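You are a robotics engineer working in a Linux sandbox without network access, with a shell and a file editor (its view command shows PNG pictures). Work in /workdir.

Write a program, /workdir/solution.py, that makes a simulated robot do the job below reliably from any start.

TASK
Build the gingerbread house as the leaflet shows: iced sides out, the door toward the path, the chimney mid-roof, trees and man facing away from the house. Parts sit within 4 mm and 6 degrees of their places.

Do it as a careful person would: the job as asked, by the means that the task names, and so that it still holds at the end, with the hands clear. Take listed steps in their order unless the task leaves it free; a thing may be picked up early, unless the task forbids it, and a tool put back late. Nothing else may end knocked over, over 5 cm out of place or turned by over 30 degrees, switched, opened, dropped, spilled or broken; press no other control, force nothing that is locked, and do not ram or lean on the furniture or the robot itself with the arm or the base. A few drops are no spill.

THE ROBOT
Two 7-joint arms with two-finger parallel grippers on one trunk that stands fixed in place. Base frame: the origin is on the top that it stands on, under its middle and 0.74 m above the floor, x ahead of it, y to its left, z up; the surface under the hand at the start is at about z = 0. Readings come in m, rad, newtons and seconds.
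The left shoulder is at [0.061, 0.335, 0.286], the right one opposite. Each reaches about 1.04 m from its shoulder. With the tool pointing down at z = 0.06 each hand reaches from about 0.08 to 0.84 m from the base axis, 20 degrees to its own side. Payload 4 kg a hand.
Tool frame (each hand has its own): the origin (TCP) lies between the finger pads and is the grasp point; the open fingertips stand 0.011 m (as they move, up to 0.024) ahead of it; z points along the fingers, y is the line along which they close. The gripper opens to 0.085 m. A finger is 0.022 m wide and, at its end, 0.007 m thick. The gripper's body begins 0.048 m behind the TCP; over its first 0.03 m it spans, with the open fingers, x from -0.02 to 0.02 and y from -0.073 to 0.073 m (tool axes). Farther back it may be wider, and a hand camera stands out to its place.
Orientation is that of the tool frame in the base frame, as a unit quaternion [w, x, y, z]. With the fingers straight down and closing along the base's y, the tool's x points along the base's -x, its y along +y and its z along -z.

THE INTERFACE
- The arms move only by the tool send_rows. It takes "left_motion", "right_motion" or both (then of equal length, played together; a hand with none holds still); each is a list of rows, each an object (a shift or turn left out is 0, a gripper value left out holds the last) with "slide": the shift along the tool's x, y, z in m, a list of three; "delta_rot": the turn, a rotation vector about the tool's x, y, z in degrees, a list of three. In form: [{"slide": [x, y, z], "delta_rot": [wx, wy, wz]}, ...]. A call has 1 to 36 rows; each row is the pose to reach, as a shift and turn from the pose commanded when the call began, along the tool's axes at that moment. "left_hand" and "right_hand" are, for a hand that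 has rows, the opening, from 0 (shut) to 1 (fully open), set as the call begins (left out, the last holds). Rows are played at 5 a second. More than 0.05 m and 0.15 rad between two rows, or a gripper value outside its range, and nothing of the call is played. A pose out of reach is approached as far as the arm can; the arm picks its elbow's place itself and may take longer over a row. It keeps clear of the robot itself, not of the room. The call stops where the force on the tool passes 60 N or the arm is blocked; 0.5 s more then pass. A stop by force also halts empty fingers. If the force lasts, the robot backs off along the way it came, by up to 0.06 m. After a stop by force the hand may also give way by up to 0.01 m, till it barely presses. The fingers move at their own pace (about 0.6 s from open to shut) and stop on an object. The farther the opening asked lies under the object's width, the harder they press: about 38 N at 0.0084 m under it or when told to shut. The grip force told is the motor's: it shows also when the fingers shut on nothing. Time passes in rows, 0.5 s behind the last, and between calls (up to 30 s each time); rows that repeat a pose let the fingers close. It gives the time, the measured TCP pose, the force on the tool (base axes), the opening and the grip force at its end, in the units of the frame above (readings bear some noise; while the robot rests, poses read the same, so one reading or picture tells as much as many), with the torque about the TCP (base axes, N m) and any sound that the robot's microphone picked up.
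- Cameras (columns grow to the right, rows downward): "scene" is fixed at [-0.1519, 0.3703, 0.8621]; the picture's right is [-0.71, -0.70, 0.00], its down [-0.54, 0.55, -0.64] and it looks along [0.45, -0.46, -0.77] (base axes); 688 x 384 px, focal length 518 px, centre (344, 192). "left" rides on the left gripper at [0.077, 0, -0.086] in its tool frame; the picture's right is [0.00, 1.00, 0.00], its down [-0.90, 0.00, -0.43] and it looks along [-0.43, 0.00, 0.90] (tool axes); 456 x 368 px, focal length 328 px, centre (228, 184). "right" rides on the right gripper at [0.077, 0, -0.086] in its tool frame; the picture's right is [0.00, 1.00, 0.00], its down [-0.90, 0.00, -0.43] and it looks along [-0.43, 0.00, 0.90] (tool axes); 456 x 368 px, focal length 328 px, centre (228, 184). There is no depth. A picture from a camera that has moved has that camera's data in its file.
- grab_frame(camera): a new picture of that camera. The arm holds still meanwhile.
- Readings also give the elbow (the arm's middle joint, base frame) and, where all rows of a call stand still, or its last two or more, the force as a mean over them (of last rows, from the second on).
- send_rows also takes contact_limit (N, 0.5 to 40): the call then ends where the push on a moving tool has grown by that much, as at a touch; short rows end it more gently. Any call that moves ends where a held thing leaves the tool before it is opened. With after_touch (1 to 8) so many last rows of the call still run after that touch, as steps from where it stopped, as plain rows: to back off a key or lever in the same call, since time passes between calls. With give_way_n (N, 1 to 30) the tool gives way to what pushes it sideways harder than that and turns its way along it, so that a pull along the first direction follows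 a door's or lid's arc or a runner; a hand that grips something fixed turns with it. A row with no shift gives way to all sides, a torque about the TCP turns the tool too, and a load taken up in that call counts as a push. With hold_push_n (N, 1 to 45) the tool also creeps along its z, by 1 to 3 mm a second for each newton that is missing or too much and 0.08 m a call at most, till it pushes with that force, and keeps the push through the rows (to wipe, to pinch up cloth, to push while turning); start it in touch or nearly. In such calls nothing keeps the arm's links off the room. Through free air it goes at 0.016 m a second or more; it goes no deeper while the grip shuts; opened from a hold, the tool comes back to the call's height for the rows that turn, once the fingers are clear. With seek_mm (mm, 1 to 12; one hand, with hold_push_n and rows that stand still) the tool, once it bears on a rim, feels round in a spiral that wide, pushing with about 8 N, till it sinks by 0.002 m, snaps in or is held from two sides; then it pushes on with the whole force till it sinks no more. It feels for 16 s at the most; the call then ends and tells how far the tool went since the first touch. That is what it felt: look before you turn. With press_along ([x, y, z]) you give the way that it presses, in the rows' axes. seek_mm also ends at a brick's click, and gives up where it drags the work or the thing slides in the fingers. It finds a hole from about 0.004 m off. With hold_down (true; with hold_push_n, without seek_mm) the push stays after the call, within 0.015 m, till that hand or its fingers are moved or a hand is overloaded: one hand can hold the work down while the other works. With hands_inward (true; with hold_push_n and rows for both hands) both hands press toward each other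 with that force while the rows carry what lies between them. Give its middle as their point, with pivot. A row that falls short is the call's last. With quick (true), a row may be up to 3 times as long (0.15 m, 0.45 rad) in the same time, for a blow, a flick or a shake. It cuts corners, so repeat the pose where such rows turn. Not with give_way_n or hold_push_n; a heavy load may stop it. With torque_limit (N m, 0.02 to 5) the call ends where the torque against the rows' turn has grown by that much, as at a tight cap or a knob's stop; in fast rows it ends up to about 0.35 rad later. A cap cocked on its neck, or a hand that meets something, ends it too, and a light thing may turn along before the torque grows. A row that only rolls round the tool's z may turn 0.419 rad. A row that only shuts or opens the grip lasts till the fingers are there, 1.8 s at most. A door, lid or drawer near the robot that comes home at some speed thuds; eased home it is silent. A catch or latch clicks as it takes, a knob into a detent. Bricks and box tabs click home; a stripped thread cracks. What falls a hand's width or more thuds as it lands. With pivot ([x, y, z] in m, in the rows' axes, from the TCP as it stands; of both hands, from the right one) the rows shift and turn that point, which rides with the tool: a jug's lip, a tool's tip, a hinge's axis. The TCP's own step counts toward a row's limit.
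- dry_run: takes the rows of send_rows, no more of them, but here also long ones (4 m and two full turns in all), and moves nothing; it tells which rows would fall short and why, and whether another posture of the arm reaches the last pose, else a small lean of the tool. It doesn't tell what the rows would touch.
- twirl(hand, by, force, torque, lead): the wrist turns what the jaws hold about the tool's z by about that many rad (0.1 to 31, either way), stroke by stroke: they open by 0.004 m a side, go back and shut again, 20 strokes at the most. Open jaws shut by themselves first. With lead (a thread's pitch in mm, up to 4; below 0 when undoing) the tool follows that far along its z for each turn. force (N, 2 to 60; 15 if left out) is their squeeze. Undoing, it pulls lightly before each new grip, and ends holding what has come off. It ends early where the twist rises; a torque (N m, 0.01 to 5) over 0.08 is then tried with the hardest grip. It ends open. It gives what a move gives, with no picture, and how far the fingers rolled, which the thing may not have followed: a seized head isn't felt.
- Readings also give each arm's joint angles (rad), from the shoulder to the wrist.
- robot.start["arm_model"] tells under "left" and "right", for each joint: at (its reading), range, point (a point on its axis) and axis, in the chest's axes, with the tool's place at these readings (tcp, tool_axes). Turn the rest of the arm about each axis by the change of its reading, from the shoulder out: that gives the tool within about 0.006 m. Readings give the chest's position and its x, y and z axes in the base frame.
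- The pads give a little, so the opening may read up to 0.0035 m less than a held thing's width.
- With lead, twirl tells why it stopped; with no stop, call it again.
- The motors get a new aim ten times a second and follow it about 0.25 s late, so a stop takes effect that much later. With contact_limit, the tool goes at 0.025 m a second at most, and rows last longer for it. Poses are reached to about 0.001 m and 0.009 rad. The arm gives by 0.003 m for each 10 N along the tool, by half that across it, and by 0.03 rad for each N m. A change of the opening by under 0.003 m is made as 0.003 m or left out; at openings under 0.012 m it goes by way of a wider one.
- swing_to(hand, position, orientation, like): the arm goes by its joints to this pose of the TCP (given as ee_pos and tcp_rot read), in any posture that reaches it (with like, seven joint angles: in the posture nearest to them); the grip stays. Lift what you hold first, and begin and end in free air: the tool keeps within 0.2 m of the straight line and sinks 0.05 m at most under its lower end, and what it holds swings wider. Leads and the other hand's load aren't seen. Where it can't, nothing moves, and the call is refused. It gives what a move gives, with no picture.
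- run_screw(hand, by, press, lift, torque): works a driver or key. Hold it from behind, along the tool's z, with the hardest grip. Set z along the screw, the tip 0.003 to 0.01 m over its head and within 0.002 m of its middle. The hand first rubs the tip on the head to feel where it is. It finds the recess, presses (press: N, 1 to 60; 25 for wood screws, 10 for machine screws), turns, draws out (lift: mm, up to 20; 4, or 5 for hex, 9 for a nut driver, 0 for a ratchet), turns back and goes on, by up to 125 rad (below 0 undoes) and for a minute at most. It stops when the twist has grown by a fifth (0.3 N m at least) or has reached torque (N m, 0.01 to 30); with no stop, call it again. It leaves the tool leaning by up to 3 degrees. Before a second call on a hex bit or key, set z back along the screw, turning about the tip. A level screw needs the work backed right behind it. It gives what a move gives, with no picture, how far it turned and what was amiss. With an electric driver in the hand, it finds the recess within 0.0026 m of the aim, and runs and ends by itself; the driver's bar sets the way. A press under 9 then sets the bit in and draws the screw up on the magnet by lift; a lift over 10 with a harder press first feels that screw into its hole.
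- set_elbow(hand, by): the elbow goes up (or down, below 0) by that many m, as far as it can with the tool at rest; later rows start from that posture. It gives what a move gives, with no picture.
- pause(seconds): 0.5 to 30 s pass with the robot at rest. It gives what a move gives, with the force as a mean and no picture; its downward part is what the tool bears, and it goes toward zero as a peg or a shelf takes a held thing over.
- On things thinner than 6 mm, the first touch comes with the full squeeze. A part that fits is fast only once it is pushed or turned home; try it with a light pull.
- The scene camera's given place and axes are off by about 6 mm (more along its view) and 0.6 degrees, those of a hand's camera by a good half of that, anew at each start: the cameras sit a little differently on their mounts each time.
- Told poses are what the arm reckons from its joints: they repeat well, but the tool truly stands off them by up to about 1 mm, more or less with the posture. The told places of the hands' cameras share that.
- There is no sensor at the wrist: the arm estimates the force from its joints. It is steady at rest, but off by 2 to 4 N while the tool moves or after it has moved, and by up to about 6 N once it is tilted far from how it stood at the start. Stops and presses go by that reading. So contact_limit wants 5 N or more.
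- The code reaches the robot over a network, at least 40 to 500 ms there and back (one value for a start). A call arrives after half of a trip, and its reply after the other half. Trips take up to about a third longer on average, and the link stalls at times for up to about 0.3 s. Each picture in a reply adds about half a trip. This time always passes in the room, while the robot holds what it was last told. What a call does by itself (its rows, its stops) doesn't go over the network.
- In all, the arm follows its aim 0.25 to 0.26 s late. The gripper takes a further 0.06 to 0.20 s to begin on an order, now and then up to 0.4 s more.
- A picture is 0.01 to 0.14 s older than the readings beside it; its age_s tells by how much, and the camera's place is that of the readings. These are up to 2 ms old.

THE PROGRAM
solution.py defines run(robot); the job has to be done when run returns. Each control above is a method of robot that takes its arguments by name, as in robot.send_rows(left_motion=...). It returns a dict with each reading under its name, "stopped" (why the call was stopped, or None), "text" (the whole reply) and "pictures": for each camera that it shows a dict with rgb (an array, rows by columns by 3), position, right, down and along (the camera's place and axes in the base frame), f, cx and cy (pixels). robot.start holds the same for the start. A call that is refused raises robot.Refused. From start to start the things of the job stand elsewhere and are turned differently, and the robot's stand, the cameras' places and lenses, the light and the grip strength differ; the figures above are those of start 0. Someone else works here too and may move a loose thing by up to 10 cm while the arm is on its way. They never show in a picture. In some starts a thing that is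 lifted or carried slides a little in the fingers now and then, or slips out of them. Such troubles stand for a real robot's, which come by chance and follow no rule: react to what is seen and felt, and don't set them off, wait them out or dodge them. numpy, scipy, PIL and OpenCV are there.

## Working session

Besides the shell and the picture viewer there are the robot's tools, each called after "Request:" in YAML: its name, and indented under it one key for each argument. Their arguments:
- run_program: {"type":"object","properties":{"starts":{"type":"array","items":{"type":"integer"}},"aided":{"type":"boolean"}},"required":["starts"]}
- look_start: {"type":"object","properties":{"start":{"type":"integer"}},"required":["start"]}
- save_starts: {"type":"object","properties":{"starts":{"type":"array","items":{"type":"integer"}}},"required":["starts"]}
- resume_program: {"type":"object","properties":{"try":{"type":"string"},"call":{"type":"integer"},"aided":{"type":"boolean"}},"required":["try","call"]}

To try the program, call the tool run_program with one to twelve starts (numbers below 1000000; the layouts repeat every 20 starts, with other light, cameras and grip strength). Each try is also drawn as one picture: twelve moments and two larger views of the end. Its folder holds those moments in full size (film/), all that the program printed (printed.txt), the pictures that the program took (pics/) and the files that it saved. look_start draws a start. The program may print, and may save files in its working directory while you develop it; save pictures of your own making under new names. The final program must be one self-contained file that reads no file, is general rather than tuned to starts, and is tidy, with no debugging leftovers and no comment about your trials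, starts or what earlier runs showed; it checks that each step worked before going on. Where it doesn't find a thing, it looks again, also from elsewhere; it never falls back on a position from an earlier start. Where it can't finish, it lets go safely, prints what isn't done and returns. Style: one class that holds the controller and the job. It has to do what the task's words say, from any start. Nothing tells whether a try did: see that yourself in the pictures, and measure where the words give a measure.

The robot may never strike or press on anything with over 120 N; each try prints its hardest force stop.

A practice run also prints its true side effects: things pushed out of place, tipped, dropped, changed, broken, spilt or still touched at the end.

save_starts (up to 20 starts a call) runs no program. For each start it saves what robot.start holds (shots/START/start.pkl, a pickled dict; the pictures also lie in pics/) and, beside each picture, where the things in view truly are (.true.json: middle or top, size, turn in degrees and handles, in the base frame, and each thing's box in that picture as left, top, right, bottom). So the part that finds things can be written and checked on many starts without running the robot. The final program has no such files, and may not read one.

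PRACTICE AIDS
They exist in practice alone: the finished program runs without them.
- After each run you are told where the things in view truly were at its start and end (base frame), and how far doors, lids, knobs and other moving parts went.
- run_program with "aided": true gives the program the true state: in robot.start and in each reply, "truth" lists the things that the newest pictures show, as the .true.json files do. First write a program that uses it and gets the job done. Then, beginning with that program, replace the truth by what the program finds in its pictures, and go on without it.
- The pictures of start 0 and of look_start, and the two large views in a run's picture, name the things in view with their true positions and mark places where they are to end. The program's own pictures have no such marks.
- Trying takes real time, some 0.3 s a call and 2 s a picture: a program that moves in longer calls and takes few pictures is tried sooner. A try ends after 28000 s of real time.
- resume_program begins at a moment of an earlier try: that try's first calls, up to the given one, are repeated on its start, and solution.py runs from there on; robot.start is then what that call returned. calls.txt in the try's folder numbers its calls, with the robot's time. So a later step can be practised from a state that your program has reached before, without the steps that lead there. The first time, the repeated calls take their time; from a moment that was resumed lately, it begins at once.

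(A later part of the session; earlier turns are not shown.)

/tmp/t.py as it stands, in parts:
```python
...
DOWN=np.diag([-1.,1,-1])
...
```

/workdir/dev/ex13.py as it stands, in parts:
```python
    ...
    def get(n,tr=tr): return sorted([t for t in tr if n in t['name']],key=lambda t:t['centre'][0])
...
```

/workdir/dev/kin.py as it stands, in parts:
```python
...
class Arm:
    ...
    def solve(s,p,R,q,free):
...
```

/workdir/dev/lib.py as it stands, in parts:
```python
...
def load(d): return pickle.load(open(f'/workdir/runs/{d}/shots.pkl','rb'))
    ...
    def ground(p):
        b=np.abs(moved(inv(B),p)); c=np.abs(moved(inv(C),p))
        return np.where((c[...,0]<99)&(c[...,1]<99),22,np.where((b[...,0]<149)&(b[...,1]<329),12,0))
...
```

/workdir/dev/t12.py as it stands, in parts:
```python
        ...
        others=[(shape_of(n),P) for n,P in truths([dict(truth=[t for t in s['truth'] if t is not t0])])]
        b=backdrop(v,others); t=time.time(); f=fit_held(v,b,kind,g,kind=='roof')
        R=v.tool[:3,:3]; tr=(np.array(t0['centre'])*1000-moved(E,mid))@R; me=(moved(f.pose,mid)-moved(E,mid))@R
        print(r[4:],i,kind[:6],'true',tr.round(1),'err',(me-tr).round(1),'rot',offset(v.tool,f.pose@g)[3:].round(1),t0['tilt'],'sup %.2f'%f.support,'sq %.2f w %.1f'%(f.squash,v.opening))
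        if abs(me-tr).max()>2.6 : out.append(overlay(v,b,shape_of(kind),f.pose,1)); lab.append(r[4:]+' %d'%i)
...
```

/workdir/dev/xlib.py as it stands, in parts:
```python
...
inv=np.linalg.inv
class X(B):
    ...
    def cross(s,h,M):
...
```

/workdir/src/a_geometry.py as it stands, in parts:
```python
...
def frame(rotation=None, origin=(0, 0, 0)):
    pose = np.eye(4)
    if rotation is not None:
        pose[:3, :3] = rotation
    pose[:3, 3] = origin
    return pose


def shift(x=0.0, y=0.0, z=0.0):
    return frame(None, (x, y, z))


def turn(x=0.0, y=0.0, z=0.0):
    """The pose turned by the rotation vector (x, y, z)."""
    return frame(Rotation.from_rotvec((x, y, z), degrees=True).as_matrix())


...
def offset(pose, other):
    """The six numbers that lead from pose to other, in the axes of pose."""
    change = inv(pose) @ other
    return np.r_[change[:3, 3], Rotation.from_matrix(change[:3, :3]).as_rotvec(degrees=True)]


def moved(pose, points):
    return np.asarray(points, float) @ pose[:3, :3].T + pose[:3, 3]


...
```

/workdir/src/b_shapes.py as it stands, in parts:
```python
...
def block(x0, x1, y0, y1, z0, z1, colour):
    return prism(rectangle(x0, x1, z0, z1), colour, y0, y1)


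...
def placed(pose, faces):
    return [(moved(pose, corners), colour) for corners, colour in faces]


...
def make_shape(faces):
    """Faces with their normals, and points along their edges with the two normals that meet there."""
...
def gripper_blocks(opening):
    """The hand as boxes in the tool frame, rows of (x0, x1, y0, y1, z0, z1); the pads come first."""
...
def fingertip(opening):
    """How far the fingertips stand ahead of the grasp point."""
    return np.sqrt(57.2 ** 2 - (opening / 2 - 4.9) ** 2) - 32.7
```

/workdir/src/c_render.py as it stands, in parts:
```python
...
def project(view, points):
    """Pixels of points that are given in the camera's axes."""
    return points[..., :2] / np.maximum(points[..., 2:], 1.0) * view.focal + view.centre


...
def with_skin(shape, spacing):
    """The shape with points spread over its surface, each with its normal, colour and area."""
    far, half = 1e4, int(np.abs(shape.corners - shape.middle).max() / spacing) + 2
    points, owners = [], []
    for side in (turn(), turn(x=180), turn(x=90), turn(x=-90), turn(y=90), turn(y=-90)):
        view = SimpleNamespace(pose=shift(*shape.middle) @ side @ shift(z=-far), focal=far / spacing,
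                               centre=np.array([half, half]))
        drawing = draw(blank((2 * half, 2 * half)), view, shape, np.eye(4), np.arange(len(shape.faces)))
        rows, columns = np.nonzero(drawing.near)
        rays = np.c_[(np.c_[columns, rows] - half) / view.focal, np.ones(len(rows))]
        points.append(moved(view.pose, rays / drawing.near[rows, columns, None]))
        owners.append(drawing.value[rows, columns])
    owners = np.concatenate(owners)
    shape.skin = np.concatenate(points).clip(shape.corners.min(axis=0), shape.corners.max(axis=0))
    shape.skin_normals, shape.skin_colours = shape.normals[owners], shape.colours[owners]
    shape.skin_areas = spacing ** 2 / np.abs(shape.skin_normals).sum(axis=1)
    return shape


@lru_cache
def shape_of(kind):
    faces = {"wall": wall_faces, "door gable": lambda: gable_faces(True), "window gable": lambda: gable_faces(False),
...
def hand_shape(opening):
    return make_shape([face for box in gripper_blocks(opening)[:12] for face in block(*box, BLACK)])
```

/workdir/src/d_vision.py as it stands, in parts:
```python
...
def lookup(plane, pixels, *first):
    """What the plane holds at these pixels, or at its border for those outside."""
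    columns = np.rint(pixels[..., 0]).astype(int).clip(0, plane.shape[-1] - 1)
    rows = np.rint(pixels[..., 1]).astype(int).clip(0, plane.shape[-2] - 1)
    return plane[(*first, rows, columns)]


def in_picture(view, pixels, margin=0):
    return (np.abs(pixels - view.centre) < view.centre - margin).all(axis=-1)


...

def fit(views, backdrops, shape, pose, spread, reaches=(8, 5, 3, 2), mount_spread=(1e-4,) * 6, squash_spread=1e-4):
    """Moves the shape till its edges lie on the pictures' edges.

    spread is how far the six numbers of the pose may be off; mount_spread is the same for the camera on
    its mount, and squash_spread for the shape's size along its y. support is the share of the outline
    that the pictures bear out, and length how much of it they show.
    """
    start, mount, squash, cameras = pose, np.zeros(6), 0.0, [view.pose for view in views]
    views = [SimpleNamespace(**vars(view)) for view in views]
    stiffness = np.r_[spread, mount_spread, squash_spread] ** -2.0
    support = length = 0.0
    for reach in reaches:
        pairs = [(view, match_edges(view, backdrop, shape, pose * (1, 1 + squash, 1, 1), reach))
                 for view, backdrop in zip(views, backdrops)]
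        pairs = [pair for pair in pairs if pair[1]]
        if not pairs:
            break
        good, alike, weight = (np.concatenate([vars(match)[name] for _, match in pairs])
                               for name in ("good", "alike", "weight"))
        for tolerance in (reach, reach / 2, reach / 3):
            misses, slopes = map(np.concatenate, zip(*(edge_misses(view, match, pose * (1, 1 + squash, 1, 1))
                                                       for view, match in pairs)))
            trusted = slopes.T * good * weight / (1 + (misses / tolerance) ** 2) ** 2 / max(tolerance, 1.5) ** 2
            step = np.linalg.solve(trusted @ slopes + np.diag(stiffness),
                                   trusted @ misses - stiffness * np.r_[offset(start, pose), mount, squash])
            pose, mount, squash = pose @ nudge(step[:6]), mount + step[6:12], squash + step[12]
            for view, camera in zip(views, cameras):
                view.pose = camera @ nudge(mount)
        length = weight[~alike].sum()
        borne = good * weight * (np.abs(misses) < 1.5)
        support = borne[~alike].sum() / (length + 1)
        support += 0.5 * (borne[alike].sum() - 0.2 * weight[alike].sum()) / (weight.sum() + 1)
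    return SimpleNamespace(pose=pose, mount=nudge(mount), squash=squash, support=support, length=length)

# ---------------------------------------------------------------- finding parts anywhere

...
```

```bash
cd /workdir; python3 - <<'E'
s=open('src/d_vision.py').read()
s=s.replace("mount_spread=(1e-4,) * 6, squash_spread=1e-4):","mount_spread=(1e-4,) * 6, squeeze=(0.0, 1e-4)):")
s=s.replace('''    spread is how far the six numbers of the pose may be off; mount_spread is the same for the camera on
    its mount, and squash_spread for the shape's size along its y. support is the share of the outline
    that the pictures bear out, and length how much of it they show.
''','''    spread is how far the six numbers of the pose may be off, and mount_spread the same for the camera on
    its mount. squeeze is the shape's change of size along its y, and its spread. In the result, support
    is the share of the outline that the pictures bear out, and length how much of it they show.
''')
s=s.replace("pose, np.zeros(6), 0.0, [view.pose","pose, np.zeros(6), squeeze[0], [view.pose").replace("np.r_[spread, mount_spread, squash_spread]","np.r_[spread, mount_spread, squeeze[1]]").replace("np.r_[offset(start, pose), mount, squash])","np.r_[offset(start, pose), mount, squash - squeeze[0]])")
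a=s.index('# ---------------------------------------------------------------- finding parts')
s=s[:a]+'''# ---------------------------------------------------------------- finding things anywhere

# What a spot of a thing's colour (row) scores on a pixel of each colour (column).
SCORES = np.array([[1, -1, -.3, -.3, -.3, -1, -.2, -1, -.1], [-.3, .5, -.3, -.3, 0, -.5, .3, -1, 0],
                   [-1.5, -1, 3, -1, -1, 0, -1, -1, 0], [-1, -1, -1, 1.5, -.5, -1, -.3, -.7, 0],
                   [-1.5, -.5, -1, -1, 3, -1, 1, -1, 0], [-1, -1, 0, -1, -1, 5, -1, -1, 0],
                   [0, -1, -1, -1, 0, -1, 1, -1, 0], [0, -1, 0, 0, 0, -1, -.5, 1, 0]], np.float32)
LYING = [turn(x=90), turn(x=-90)]
RESTING = {"roof": [turn(x=-90), turn(x=-90), turn(x=68), turn(x=110)], "cake": [turn()], "board": [turn()],
           "chimney": [turn(), turn(), turn(x=180), turn(y=90), turn(y=-90)] + LYING}
BOARDS = ("cake", "board")


def score_planes(view, backdrop):
    """For each colour of a thing, what it scores where. Gingerbread that known parts explain gives nothing."""
    planes = np.tensordot(SCORES, view.shares[:UNKNOWN], 1)
    explained = cv2.dilate(np.uint8(np.isin(backdrop.value, (BROWN, RED, GREEN, YELLOW))), np.ones((3, 3)))
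    planes[BROWN] = np.where(explained, np.minimum(planes[BROWN], 0), planes[BROWN])
    return planes


def agreement(views, backdrops, planes, shape, poses, count=2000):
    """For each pose: how many mm^2 of the shape the pictures' colours speak for, and how many they show."""
    spots, areas = [], []
    for colour in np.unique(shape.skin_colours):
        those = np.flatnonzero(shape.skin_colours == colour)
        some = np.random.default_rng(0).permutation(those)[:int(count * (0.1 + len(those) / len(shape.skin)))]
        spots.append(some)
        areas.append(shape.skin_areas[some] * len(those) / len(some))
    spots, areas = np.concatenate(spots), np.concatenate(areas)
    skin, normals, colours = shape.skin[spots], shape.skin_normals[spots], shape.skin_colours[spots]
    gain, shown = np.zeros(len(poses)), np.zeros(len(poses))
    for view, backdrop, plane in zip(views, backdrops, planes):
        seen = inv(view.pose) @ poses
        points = skin @ seen[:, :3, :3].transpose(0, 2, 1) + seen[:, None, :3, 3]
        eye = -np.einsum("nij,ni->nj", seen[:, :3, :3], seen[:, :3, 3])
        facing = ((eye @ normals.T - (skin * normals).sum(axis=1)) / norm(eye - shape.middle, axis=1)[:, None]).clip(0)
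        pixels = project(view, points)
        clear = in_picture(view, pixels) & (lookup(backdrop.near, pixels) * (points[..., 2] - 3) < 1)
        weight = areas * facing * clear * (points[..., 2] > 20)
        gain += (weight * lookup(plane, pixels, colours)).sum(axis=1)
        shown += weight.sum(axis=1)
    return gain, shown


def likely_spots(views, backdrops, planes, grid, colour):
    """The points of the grid that have that colour, unexplained, in the pictures that show them."""
    votes = np.zeros(len(grid))
    for view, backdrop, plane in zip(views, backdrops, planes):
        points = moved(inv(view.pose), grid)
        pixels = project(view, points)
        shown = in_picture(view, pixels) & (lookup(backdrop.near, pixels) * points[:, 2] < 1) & (points[:, 2] > 20)
        fresh = lookup(cv2.blur(np.float32(plane[colour] > 0.4), (7, 7)), pixels) > 0.25
        empty = lookup(cv2.dilate(plane[colour], np.ones((7, 7))), pixels) < -0.5
        votes += shown * (fresh - 10.0 * empty)
    return grid[votes >= min(2, len(views))]


def seek(views, backdrops, planes, kind, colour, spots, ground, rng):
    """Rough poses of that kind of thing with that colour at the spots, the best first.

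    Many random poses are rated and the best of them bettered step by step. ground gives the height under points.
    """
    shape, count, level = shape_of(kind), 4000, kind in BOARDS
    feet = shape.corners[np.unique((shape.corners @ rng.normal(size=(3, 200))).argmax(axis=0))]

    def rated(rotations, middles, resting):
        poses = np.tile(np.eye(4), (len(middles), 1, 1))
        poses[:, :3, :3], poses[:, :3, 3] = rotations, middles - rotations @ shape.middle
        under = feet @ rotations.transpose(0, 2, 1) + poses[:, None, :3, 3]
        sunk = (ground(under) - under[..., 2]).max(axis=1)
        poses[:, 2, 3] += np.where(resting, sunk, np.maximum(sunk - 2, 0))
        return poses, agreement(views, backdrops, planes, shape, poses, 130)[0]

    usual = np.array(RESTING.get(kind, [turn(), turn()] + LYING))[:, :3, :3]
    rotations = (Rotation.from_rotvec(np.outer(rng.uniform(0, 2 * np.pi, count), (0, 0, 1))).as_matrix()
                 @ usual[rng.integers(len(usual), size=count)])
    resting = level | (rng.random(count) < 0.7)
    rotations = np.where(resting[:, None, None], rotations, Rotation.from_quat(rng.normal(size=(count, 4))).as_matrix())
    arms = shape.middle - rng.choice(shape.skin[shape.skin_colours == colour], count)
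    poses, gains = rated(rotations, rng.choice(spots, count) + np.einsum("nij,nj->ni", rotations, arms), resting)
    swing = 70 / max(norm(feet - shape.middle, axis=1).max(), 45)
    for size, kept in zip(np.geomspace(14, 1.2, 14), np.geomspace(150, 12, 14).astype(int)):
        order, brood = np.argsort(-gains)[:kept], 800 // kept
        poses, gains = poses[order], gains[order]
        parents = np.repeat(poses, brood, axis=0)
        steps = rng.normal(size=(len(parents), 6)) * size * rng.uniform(0.3, 1, (len(parents), 1))
        steps[level | (rng.random(len(steps)) < 0.5), 2:5] = 0
        turned = Rotation.from_rotvec(swing * steps[:, 3:], degrees=True).as_matrix() @ parents[:, :3, :3]
        children, marks = rated(turned, parents[:, :3, :3] @ shape.middle + parents[:, :3, 3] + steps[:, :3], level)
        best = marks.reshape(kept, brood).argmax(axis=1) + np.arange(kept) * brood
        better = marks[best] > gains
        poses[better], gains[better] = children[best[better]], marks[best[better]]
    distinct = []
    for pose in poses[np.argsort(-gains)]:
        if all(norm(offset(pose, other)) > 12 for other in distinct):
            distinct.append(pose)
    return distinct[:4]


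def look_alikes(kind, pose):
    """The pose and those in which the thing fills much the same room."""
    middle = shape_of(kind).middle * (0, 0, 1)
    turns = [turn(), turn(z=180)]
    if kind in ("wall", "roof", "man"):
        turns += [turn(x=180), turn(y=180)]
    if kind == "chimney":
        turns = [flip @ spin for flip in (turn(), turn(x=180)) for spin in (turn(), turn(z=90))]
    if kind == "cake":
        turns += [turn(z=90), turn(z=-90)]
    return [pose @ shift(*middle) @ change @ shift(*-middle) for change in turns]


def rated_fit(views, backdrops, planes, kind, guess, spread, reaches=(8, 5, 3, 2)):
    """A fit, with the share of its colours that the pictures bear out and its merit among rival fits."""
    found = fit(views, backdrops, shape_of(kind), guess, spread, reaches)
    gain, shown = (x[0] for x in agreement(views, backdrops, planes, shape_of(kind), found.pose[None]))
    found.kind, found.share, found.merit = kind, gain / (shown + 1), gain * (0.3 + found.support) if gain > 0 else gain
    found.sure = found.support > 0.55 and found.share > 0.2 and found.length > 12
    return found


def best_fit(views, backdrops, planes, kind, guesses):
    """Fits the thing from each guess and then as its look-alikes, and keeps what the pictures bear out best."""
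    spread = (10, 10, 1, 0.1, 0.1, 5) if kind in BOARDS else (6, 6, 6, 8, 8, 8)
    for reaches in ((12, 8, 5, 3), (5, 3, 2)):
        best = max((rated_fit(views, backdrops, planes, kind, guess, spread, reaches) for guess in guesses),
                   key=lambda found: found.merit)
        guesses = look_alikes(kind, best.pose)
    return best


def fit_held(view, backdrop, kind, grasp, opening):
    """The fit of a part that was held by that grasp: it may have slid along the pads or turned between them."""
    shape, pads = shape_of(kind), shift(z=fingertip(grasp.width) - 8)
    slips = (product((0, 5), range(-24, 25, 8), range(-48, 49, 6)) if grasp.knob else
             product(range(-12, 31, 6), [0], [0]) if grasp.face else product((-4, 0, 5), range(-40, 41, 5), [0]))
    guesses = np.array([view.tool @ pads @ shift(z=z) @ turn(y=tilt) @ turn(z=roll) for z, tilt, roll in slips])
    to_part = inv(grasp.pose @ pads)
    gains = agreement([view], [backdrop], [score_planes(view, backdrop)], shape, guesses @ to_part, 600)[0]
    from_pads = make_shape(placed(to_part, shape.faces))
    spread = (2, 0.5, 6, 0.7, 2, 0.7) if grasp.face else (4, 1, 4, 6, 6, 6)
    squeeze = (min(opening / grasp.width, 1) - 1.01, 0.04)
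    best = max((fit([view], [backdrop], from_pads, guesses[i], spread, squeeze=squeeze) for i in np.argsort(-gains)[:8]),
               key=lambda found: found.support)
    best.pose = best.pose @ to_part
    return best

'''
open('src/d_vision.py','w').write(s)
s=open('src/c_render.py').read()
s=s.replace('''    return shape


@lru_cache
def shape_of''','''    shape.cloud = np.r_[shape.edge_points, shape.skin[::5]]
    return shape


@lru_cache
def shape_of''')
s=s.replace('''    return make_shape([face for box in gripper_blocks(opening)[:12] for face in block(*box, BLACK)])''','''    return make_shape([face for box in gripper_blocks(opening) for face in block(*box, BLACK)])''')
open('src/c_render.py','w').write(s)
s=open('dev/t12.py').read()
s=s.replace("f=fit_held(v,b,kind,g,kind=='roof')","f=fit_held(v,b,kind,SimpleNamespace(pose=g,knob=kind=='roof',face=kind not in('roof','chimney'),width={'roof':18.6,'chimney':23.8}.get(kind,5.8)),v.opening)")
s=s.replace("        print(r[4:]","        if abs(me-tr).max()>2 or f.support<.8: print(r[4:]")
open('dev/t12.py','w').write(s)
E
cat > src/e_arms.py <<'E'
# ---------------------------------------------------------------- arms and grasps

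CAMERA = frame(np.array([[0, -0.9028, -0.4301], [1, 0, 0], [0, -0.4301, 0.9028]]), (76.8, 0, -86.1))


def true_rotation(columns):
    return Rotation.from_matrix(np.transpose(columns)).as_matrix()


def arm_of(start, name):
    model = start["arm_model"][name]
    chest = frame(true_rotation(start["chest axes"]), 1000 * np.array(start["chest position"]))
    axes = np.array(model["axis"]) @ chest[:3, :3].T
    return SimpleNamespace(at=np.array(model["at"]), limits=np.array(model["range"]), side=1 if name == "left" else -1,
                           points=moved(chest, 1000 * np.array(model["point"])), axes=axes / norm(axes, axis=1)[:, None],
                           tool=chest @ frame(true_rotation(model["tool_axes"]), 1000 * np.array(model["tcp"])))


def forward(arm, joints):
    """For rows of joint angles: the tool's poses, and each joint's point and axis."""
    poses, points, axes = np.tile(np.eye(4), (len(joints), 1, 1)), [], []
    for point, axis, angles in zip(arm.points, arm.axes, (joints - arm.at).T):
        points.append(poses[:, :3, :3] @ point + poses[:, :3, 3])
        axes.append(poses[:, :3, :3] @ axis)
        step = np.tile(np.eye(4), (len(joints), 1, 1))
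        step[:, :3, :3] = Rotation.from_rotvec(np.outer(angles, axis)).as_matrix()
        step[:, :3, 3] = point - step[:, :3, :3] @ point
        poses = poses @ step
    return poses @ arm.tool, np.stack(points, axis=1), np.stack(axes, axis=1)


def posture(arm, pose):
    """The strain of the easiest joint angles for that pose of the tool (infinite if out of reach), and those angles."""
    wrist = pose[:3, 3] - 310 * pose[:3, 2] - arm.points[1]
    joints = np.array([(-arm.side * np.arctan2(wrist[1], wrist[0]), 0.5, swivel, 1.7, 0, 1, 0)
                       for swivel in np.linspace(-1.05, 1.05, 7)])
    tools, _, axes = forward(arm, joints)
    joints[:, 6] = np.arctan2((np.cross(tools[:, :3, 0], pose[:3, 0]) * axes[:, 6]).sum(axis=1), tools[:, :3, 0] @ pose[:3, 0])
    free = [0, 1, 3, 4, 5, 6]
    for _ in range(30):
        tools, points, axes = forward(arm, joints)
        twist = Rotation.from_matrix(pose[:3, :3] @ tools[:, :3, :3].transpose(0, 2, 1)).as_rotvec()
        error = np.c_[pose[:3, 3] - tools[:, :3, 3], 300 * twist]
        if np.abs(error).max() < 0.2:
            break
        slopes = np.concatenate([np.cross(axes, tools[:, None, :3, 3] - points), 300 * axes], axis=2)[:, free]
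        step = (slopes @ np.linalg.solve(slopes.transpose(0, 2, 1) @ slopes + 100 * np.eye(6), error[..., None]))[..., 0]
        joints[:, free] += step * np.minimum(1, 0.5 / (np.abs(step).max(axis=1, keepdims=True) + 1e-9))
    joints = (joints + np.pi) % (2 * np.pi) - np.pi
    spare = np.minimum(joints - arm.limits[:, 0], arm.limits[:, 1] - joints)
    strain = 0.3 * joints[:, 2] ** 2 + 0.1 * joints[:, 4] ** 2 + 20 * ((0.35 - spare).clip(0) ** 2).sum(axis=1)
    strain[(spare.min(axis=1) < 0.05) | (np.abs(error).max(axis=1) > 1)] = np.inf
    return strain.min(), joints[strain.argmin()]


def hand_gap(pose, opening, cloud):
    """How far the hand at that pose keeps from the points, up to 25 mm."""
    boxes, points = gripper_blocks(opening), moved(inv(pose), cloud)
    points = points[(points[:, 2] < 50) & (np.abs(points[:, 0] - 20) < 105) & (np.abs(points[:, 1]) < 100)]
    outside = np.maximum(boxes[:, None, 0::2] - points, points - boxes[:, None, 1::2]).clip(0)
    return np.sqrt((outside ** 2).sum(axis=2).min(initial=25 ** 2))


@lru_cache
def grasps_of(kind):
    """The ways to hold that kind of part, the surest first. A grasp's pose is the tool's in the part's frame."""
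    shape, grasps = shape_of(kind), []
    x, y, z = np.eye(3)

    def add(tip, way, closing, width, cost, hold):
        for side in (closing, -closing):
            pose = frame(np.c_[np.cross(side, way), side, way], tip - fingertip(width) * way)
            grasps.append(SimpleNamespace(pose=pose, width=width, opening=min(width + 14, 85), cost=cost,
                                          face=hold == "face", knob=hold == "knob", edge=hold == "edge"))

    def pinch(closing, width, angles, sides, depths, cost, hold):
        """Grasps across the closing axis that come in from the top, turned by each angle about that axis."""
        faces = shape.skin[np.abs(shape.skin_normals @ closing) > 0.99]
        for angle, side, depth in product(angles, sides, depths):
            way = turn(*angle * closing)[:3, :3] @ -z
            along, across = faces @ way, (faces - shape.middle * z) @ np.cross(closing, way) - side
            lane = np.abs(across) < 11
            if lane.sum() < 40:
                continue
            reach = along[lane].min() + depth
            covered = (lane & (along < reach) & (along > reach - 22)).sum() * 1.5 ** 2 / 2
            tip = way * reach + np.cross(closing, way) * (side + (shape.middle * z) @ np.cross(closing, way))
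            if covered > 9 * min(depth, 22) and not (kind == "roof" and norm(tip - (0, 0, 34)) < 22):
                add(tip, way, closing, width, cost + abs(angle) / 40 + abs(side) / 25 + (depths[0] - depth) / 25, hold)

    angles = sorted({*range(-150, 181, 30), -45, -15, 15, 45})
    if kind == "chimney":
        pinch(y, 23.8, angles, [0], (23, 16), 0, "body")
        pinch(x, 29.4, angles, [0], (23, 16), 0.5, "body")
        return sorted(grasps, key=lambda grasp: grasp.cost)
    if kind == "roof":
        for angle in range(0, 180, 30):
            add(np.array([0, -4.5, 34]), y, turn(y=angle)[:3, :3] @ z, 18.6, np.sin(np.radians(angle)), "knob")
    pinch(y, 5.8, angles, [0] if kind in ("tree", "man") else (0, -15, 15, -30, 30), (40, 28, 16),
          4 if kind == "roof" else 0, "face")
    rims = {"wall": [((at, 0, 31.2), z, 62.4) for at in (0, -21, 21)], "roof": [((at, 0, 36), z, 71.4) for at in (0, -21, 21)],
            "tree": [((0, 0, 12), x, 39.4)], "man": [((0, 0, 6), x, 28), ((0, 0, 36.6), x, 38.8)]}
    for middle, closing, width in rims.get(kind, [((at, 0, 33.8), z, 67.6) for at in (-49, 49)]):
        for way, (depth, cost) in product((y, -y), ((7, 4), (1.5, 4.5))):
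            add(middle + depth * way, way, closing, width, cost + abs(middle[0]) / 50, "edge")
    return sorted(grasps, key=lambda grasp: grasp.cost)

E
python3 -m dev.t12 "RUNS[1:]" | cut -c6-; python3 - <<'E'
from dev.lib import *
st=pickle.load(open('shots/0/start.pkl','rb'))
A=arm_of(st,'left'); print(A.limits.T)
t=time.time(); print(posture(A,shift(320,100,80)@turn(z=40)@DOWN),time.time()-t)
for k in KINDS[:-1]:
    t=time.time(); G=grasps_of(k); print(k,len(G),time.time()-t,[(g.pose[:3,3].round(),round(g.cost,1)) for g in G[:8:2]])
E
```

```text
25 20 door g true [-0.5 -1.  -0.2] err [ 0.5  0.9 -4.6] rot [ 0.  -0.3 -0.1] 0 sup 0.97 sq -0.40 w 3.6
25 32 roof true [-2.8  1.1  6.6] err [ 0.2 -0.4 -1.3] rot [-7.6  5.  34.9] 24 sup 0.48 sq -0.06 w 17.2
26 20 door g true [-0.7 -1.   0.1] err [ 0.   1.  -6.9] rot [-0.   0.1  0.1] 0 sup 0.96 sq -0.33 w 4.0
26 40 tree true [217.5  26.8  25.3] err [-216.9  -26.8  -18.7] rot [ 0.1  0.5 -0. ] 0 sup 0.43 sq -0.18 w 4.8
27 36 chimne true [-0.7 -0.4  1.4] err [-0.4  0.4 -0.4] rot [-0.3  0.2 -0.6] 0 sup 0.70 sq -0.03 w 23.3
27 48 man true [-0.8 -1.7 -0.8] err [ 0.1  2.1 -0.2] rot [-0.4 -0.5  0.1] 1 sup 0.83 sq -0.04 w 5.6
28 28 roof true [ 10.4 180.8  -5. ] err [  -8.5 -180.6   10.6] rot [-1.3 25.4  1.3] 166 sup 0.12 sq -0.19 w 15.6
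29 40 tree true [ 0.5  1.8 -0. ] err [-0.  -2.  -0.2] rot [ 0.2  0.3 -0.1] 0 sup 0.87 sq -0.04 w 5.6
29 44 tree true [ 0.2  1.9 -0.5] err [-0.  -2.   0.5] rot [ 0.2 -0.  -0.1] 1 sup 0.97 sq -0.04 w 5.6
30 20 door g true [-0.6  0.9  0.9] err [ 0.7 -0.8  9.3] rot [-0.3  0.3  0. ] 0 sup 0.97 sq -0.07 w 5.4
1 27 window true [-1.   0.2  0. ] err [ 2.5 -0.  -1.3] rot [-0.1  0.4  0.1] 0 sup 0.98 sq -0.05 w 5.6
0 32 roof true [-2.   1.1 -0.2] err [ 2.1 -1.3 -0.1] rot [-1.2  0.1  0.7] 38 sup 0.95 sq -0.27 w 13.6
0 37 roof true [-0.2  0.9  3.9] err [ 1.5 -0.8  0.7] rot [ 3.8 23.5 20.2] 39 sup 0.18 sq -0.47 w 10.3
0 47 tree true [-0.5  1.6  2.8] err [ 1.6 -1.6 -4.1] rot [-0.   0.4 -0. ] 0 sup 0.89 sq -0.25 w 4.4
[[-3.05 -2.2  -3.05  0.03 -3.05 -2.04 -3.05]
 [ 3.05  2.2   3.05  2.53  3.05  2.04  3.05]]
(np.float64(5.105880298067125e-09), array([0.72, 0.47, 0.  , 2.15, 0.  , 0.52, 1.72])) 0.002213001251220703
wall 484 0.08824539184570312 [(array([-0.,  0., 47.]), 0.0), (array([-5., -0., 50.]), 0.4), (array([ 5.,  0., 50.]), 0.4), (array([-0.,  0., 59.]), 0.5)]
door gable 464 0.06004524230957031 [(array([-0.,  0., 84.]), 0.0), (array([-8., -0., 80.]), 0.4), (array([ 8.,  0., 80.]), 0.4), (array([-0.,  0., 96.]), 0.5)]
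window gable 464 0.0614619255065918 [(array([-0.,  0., 84.]), 0.0), (array([-8., -0., 80.]), 0.4), (array([ 8.,  0., 80.]), 0.4), (array([-0.,  0., 96.]), 0.5)]
roof 400 0.098602294921875 [(array([  0., -29.,  34.]), np.float64(0.0)), (array([  0., -29.,  34.]), np.float64(0.5)), (array([  0., -29.,  34.]), np.float64(0.5)), (array([  0., -29.,  34.]), np.float64(0.9))]
chimney 128 0.015413284301757812 [(array([-0.,  0., 43.]), 0.0), (array([-0.,  0., 50.]), 0.3), (array([-7., -0., 45.]), 0.4), (array([ 7.,  0., 45.]), 0.4)]
tree 100 0.01360774040222168 [(array([-0.,  0., 50.]), 0.0), (array([-4., -0., 48.]), 0.4), (array([ 4.,  0., 48.]), 0.4), (array([-0.,  0., 62.]), 0.5)]
man 112 0.034218549728393555 [(array([-0.,  0., 44.]), 0.0), (array([-4., -0., 43.]), 0.4), (array([ 4.,  0., 43.]), 0.4), (array([-0.,  0., 56.]), 0.5)]
```

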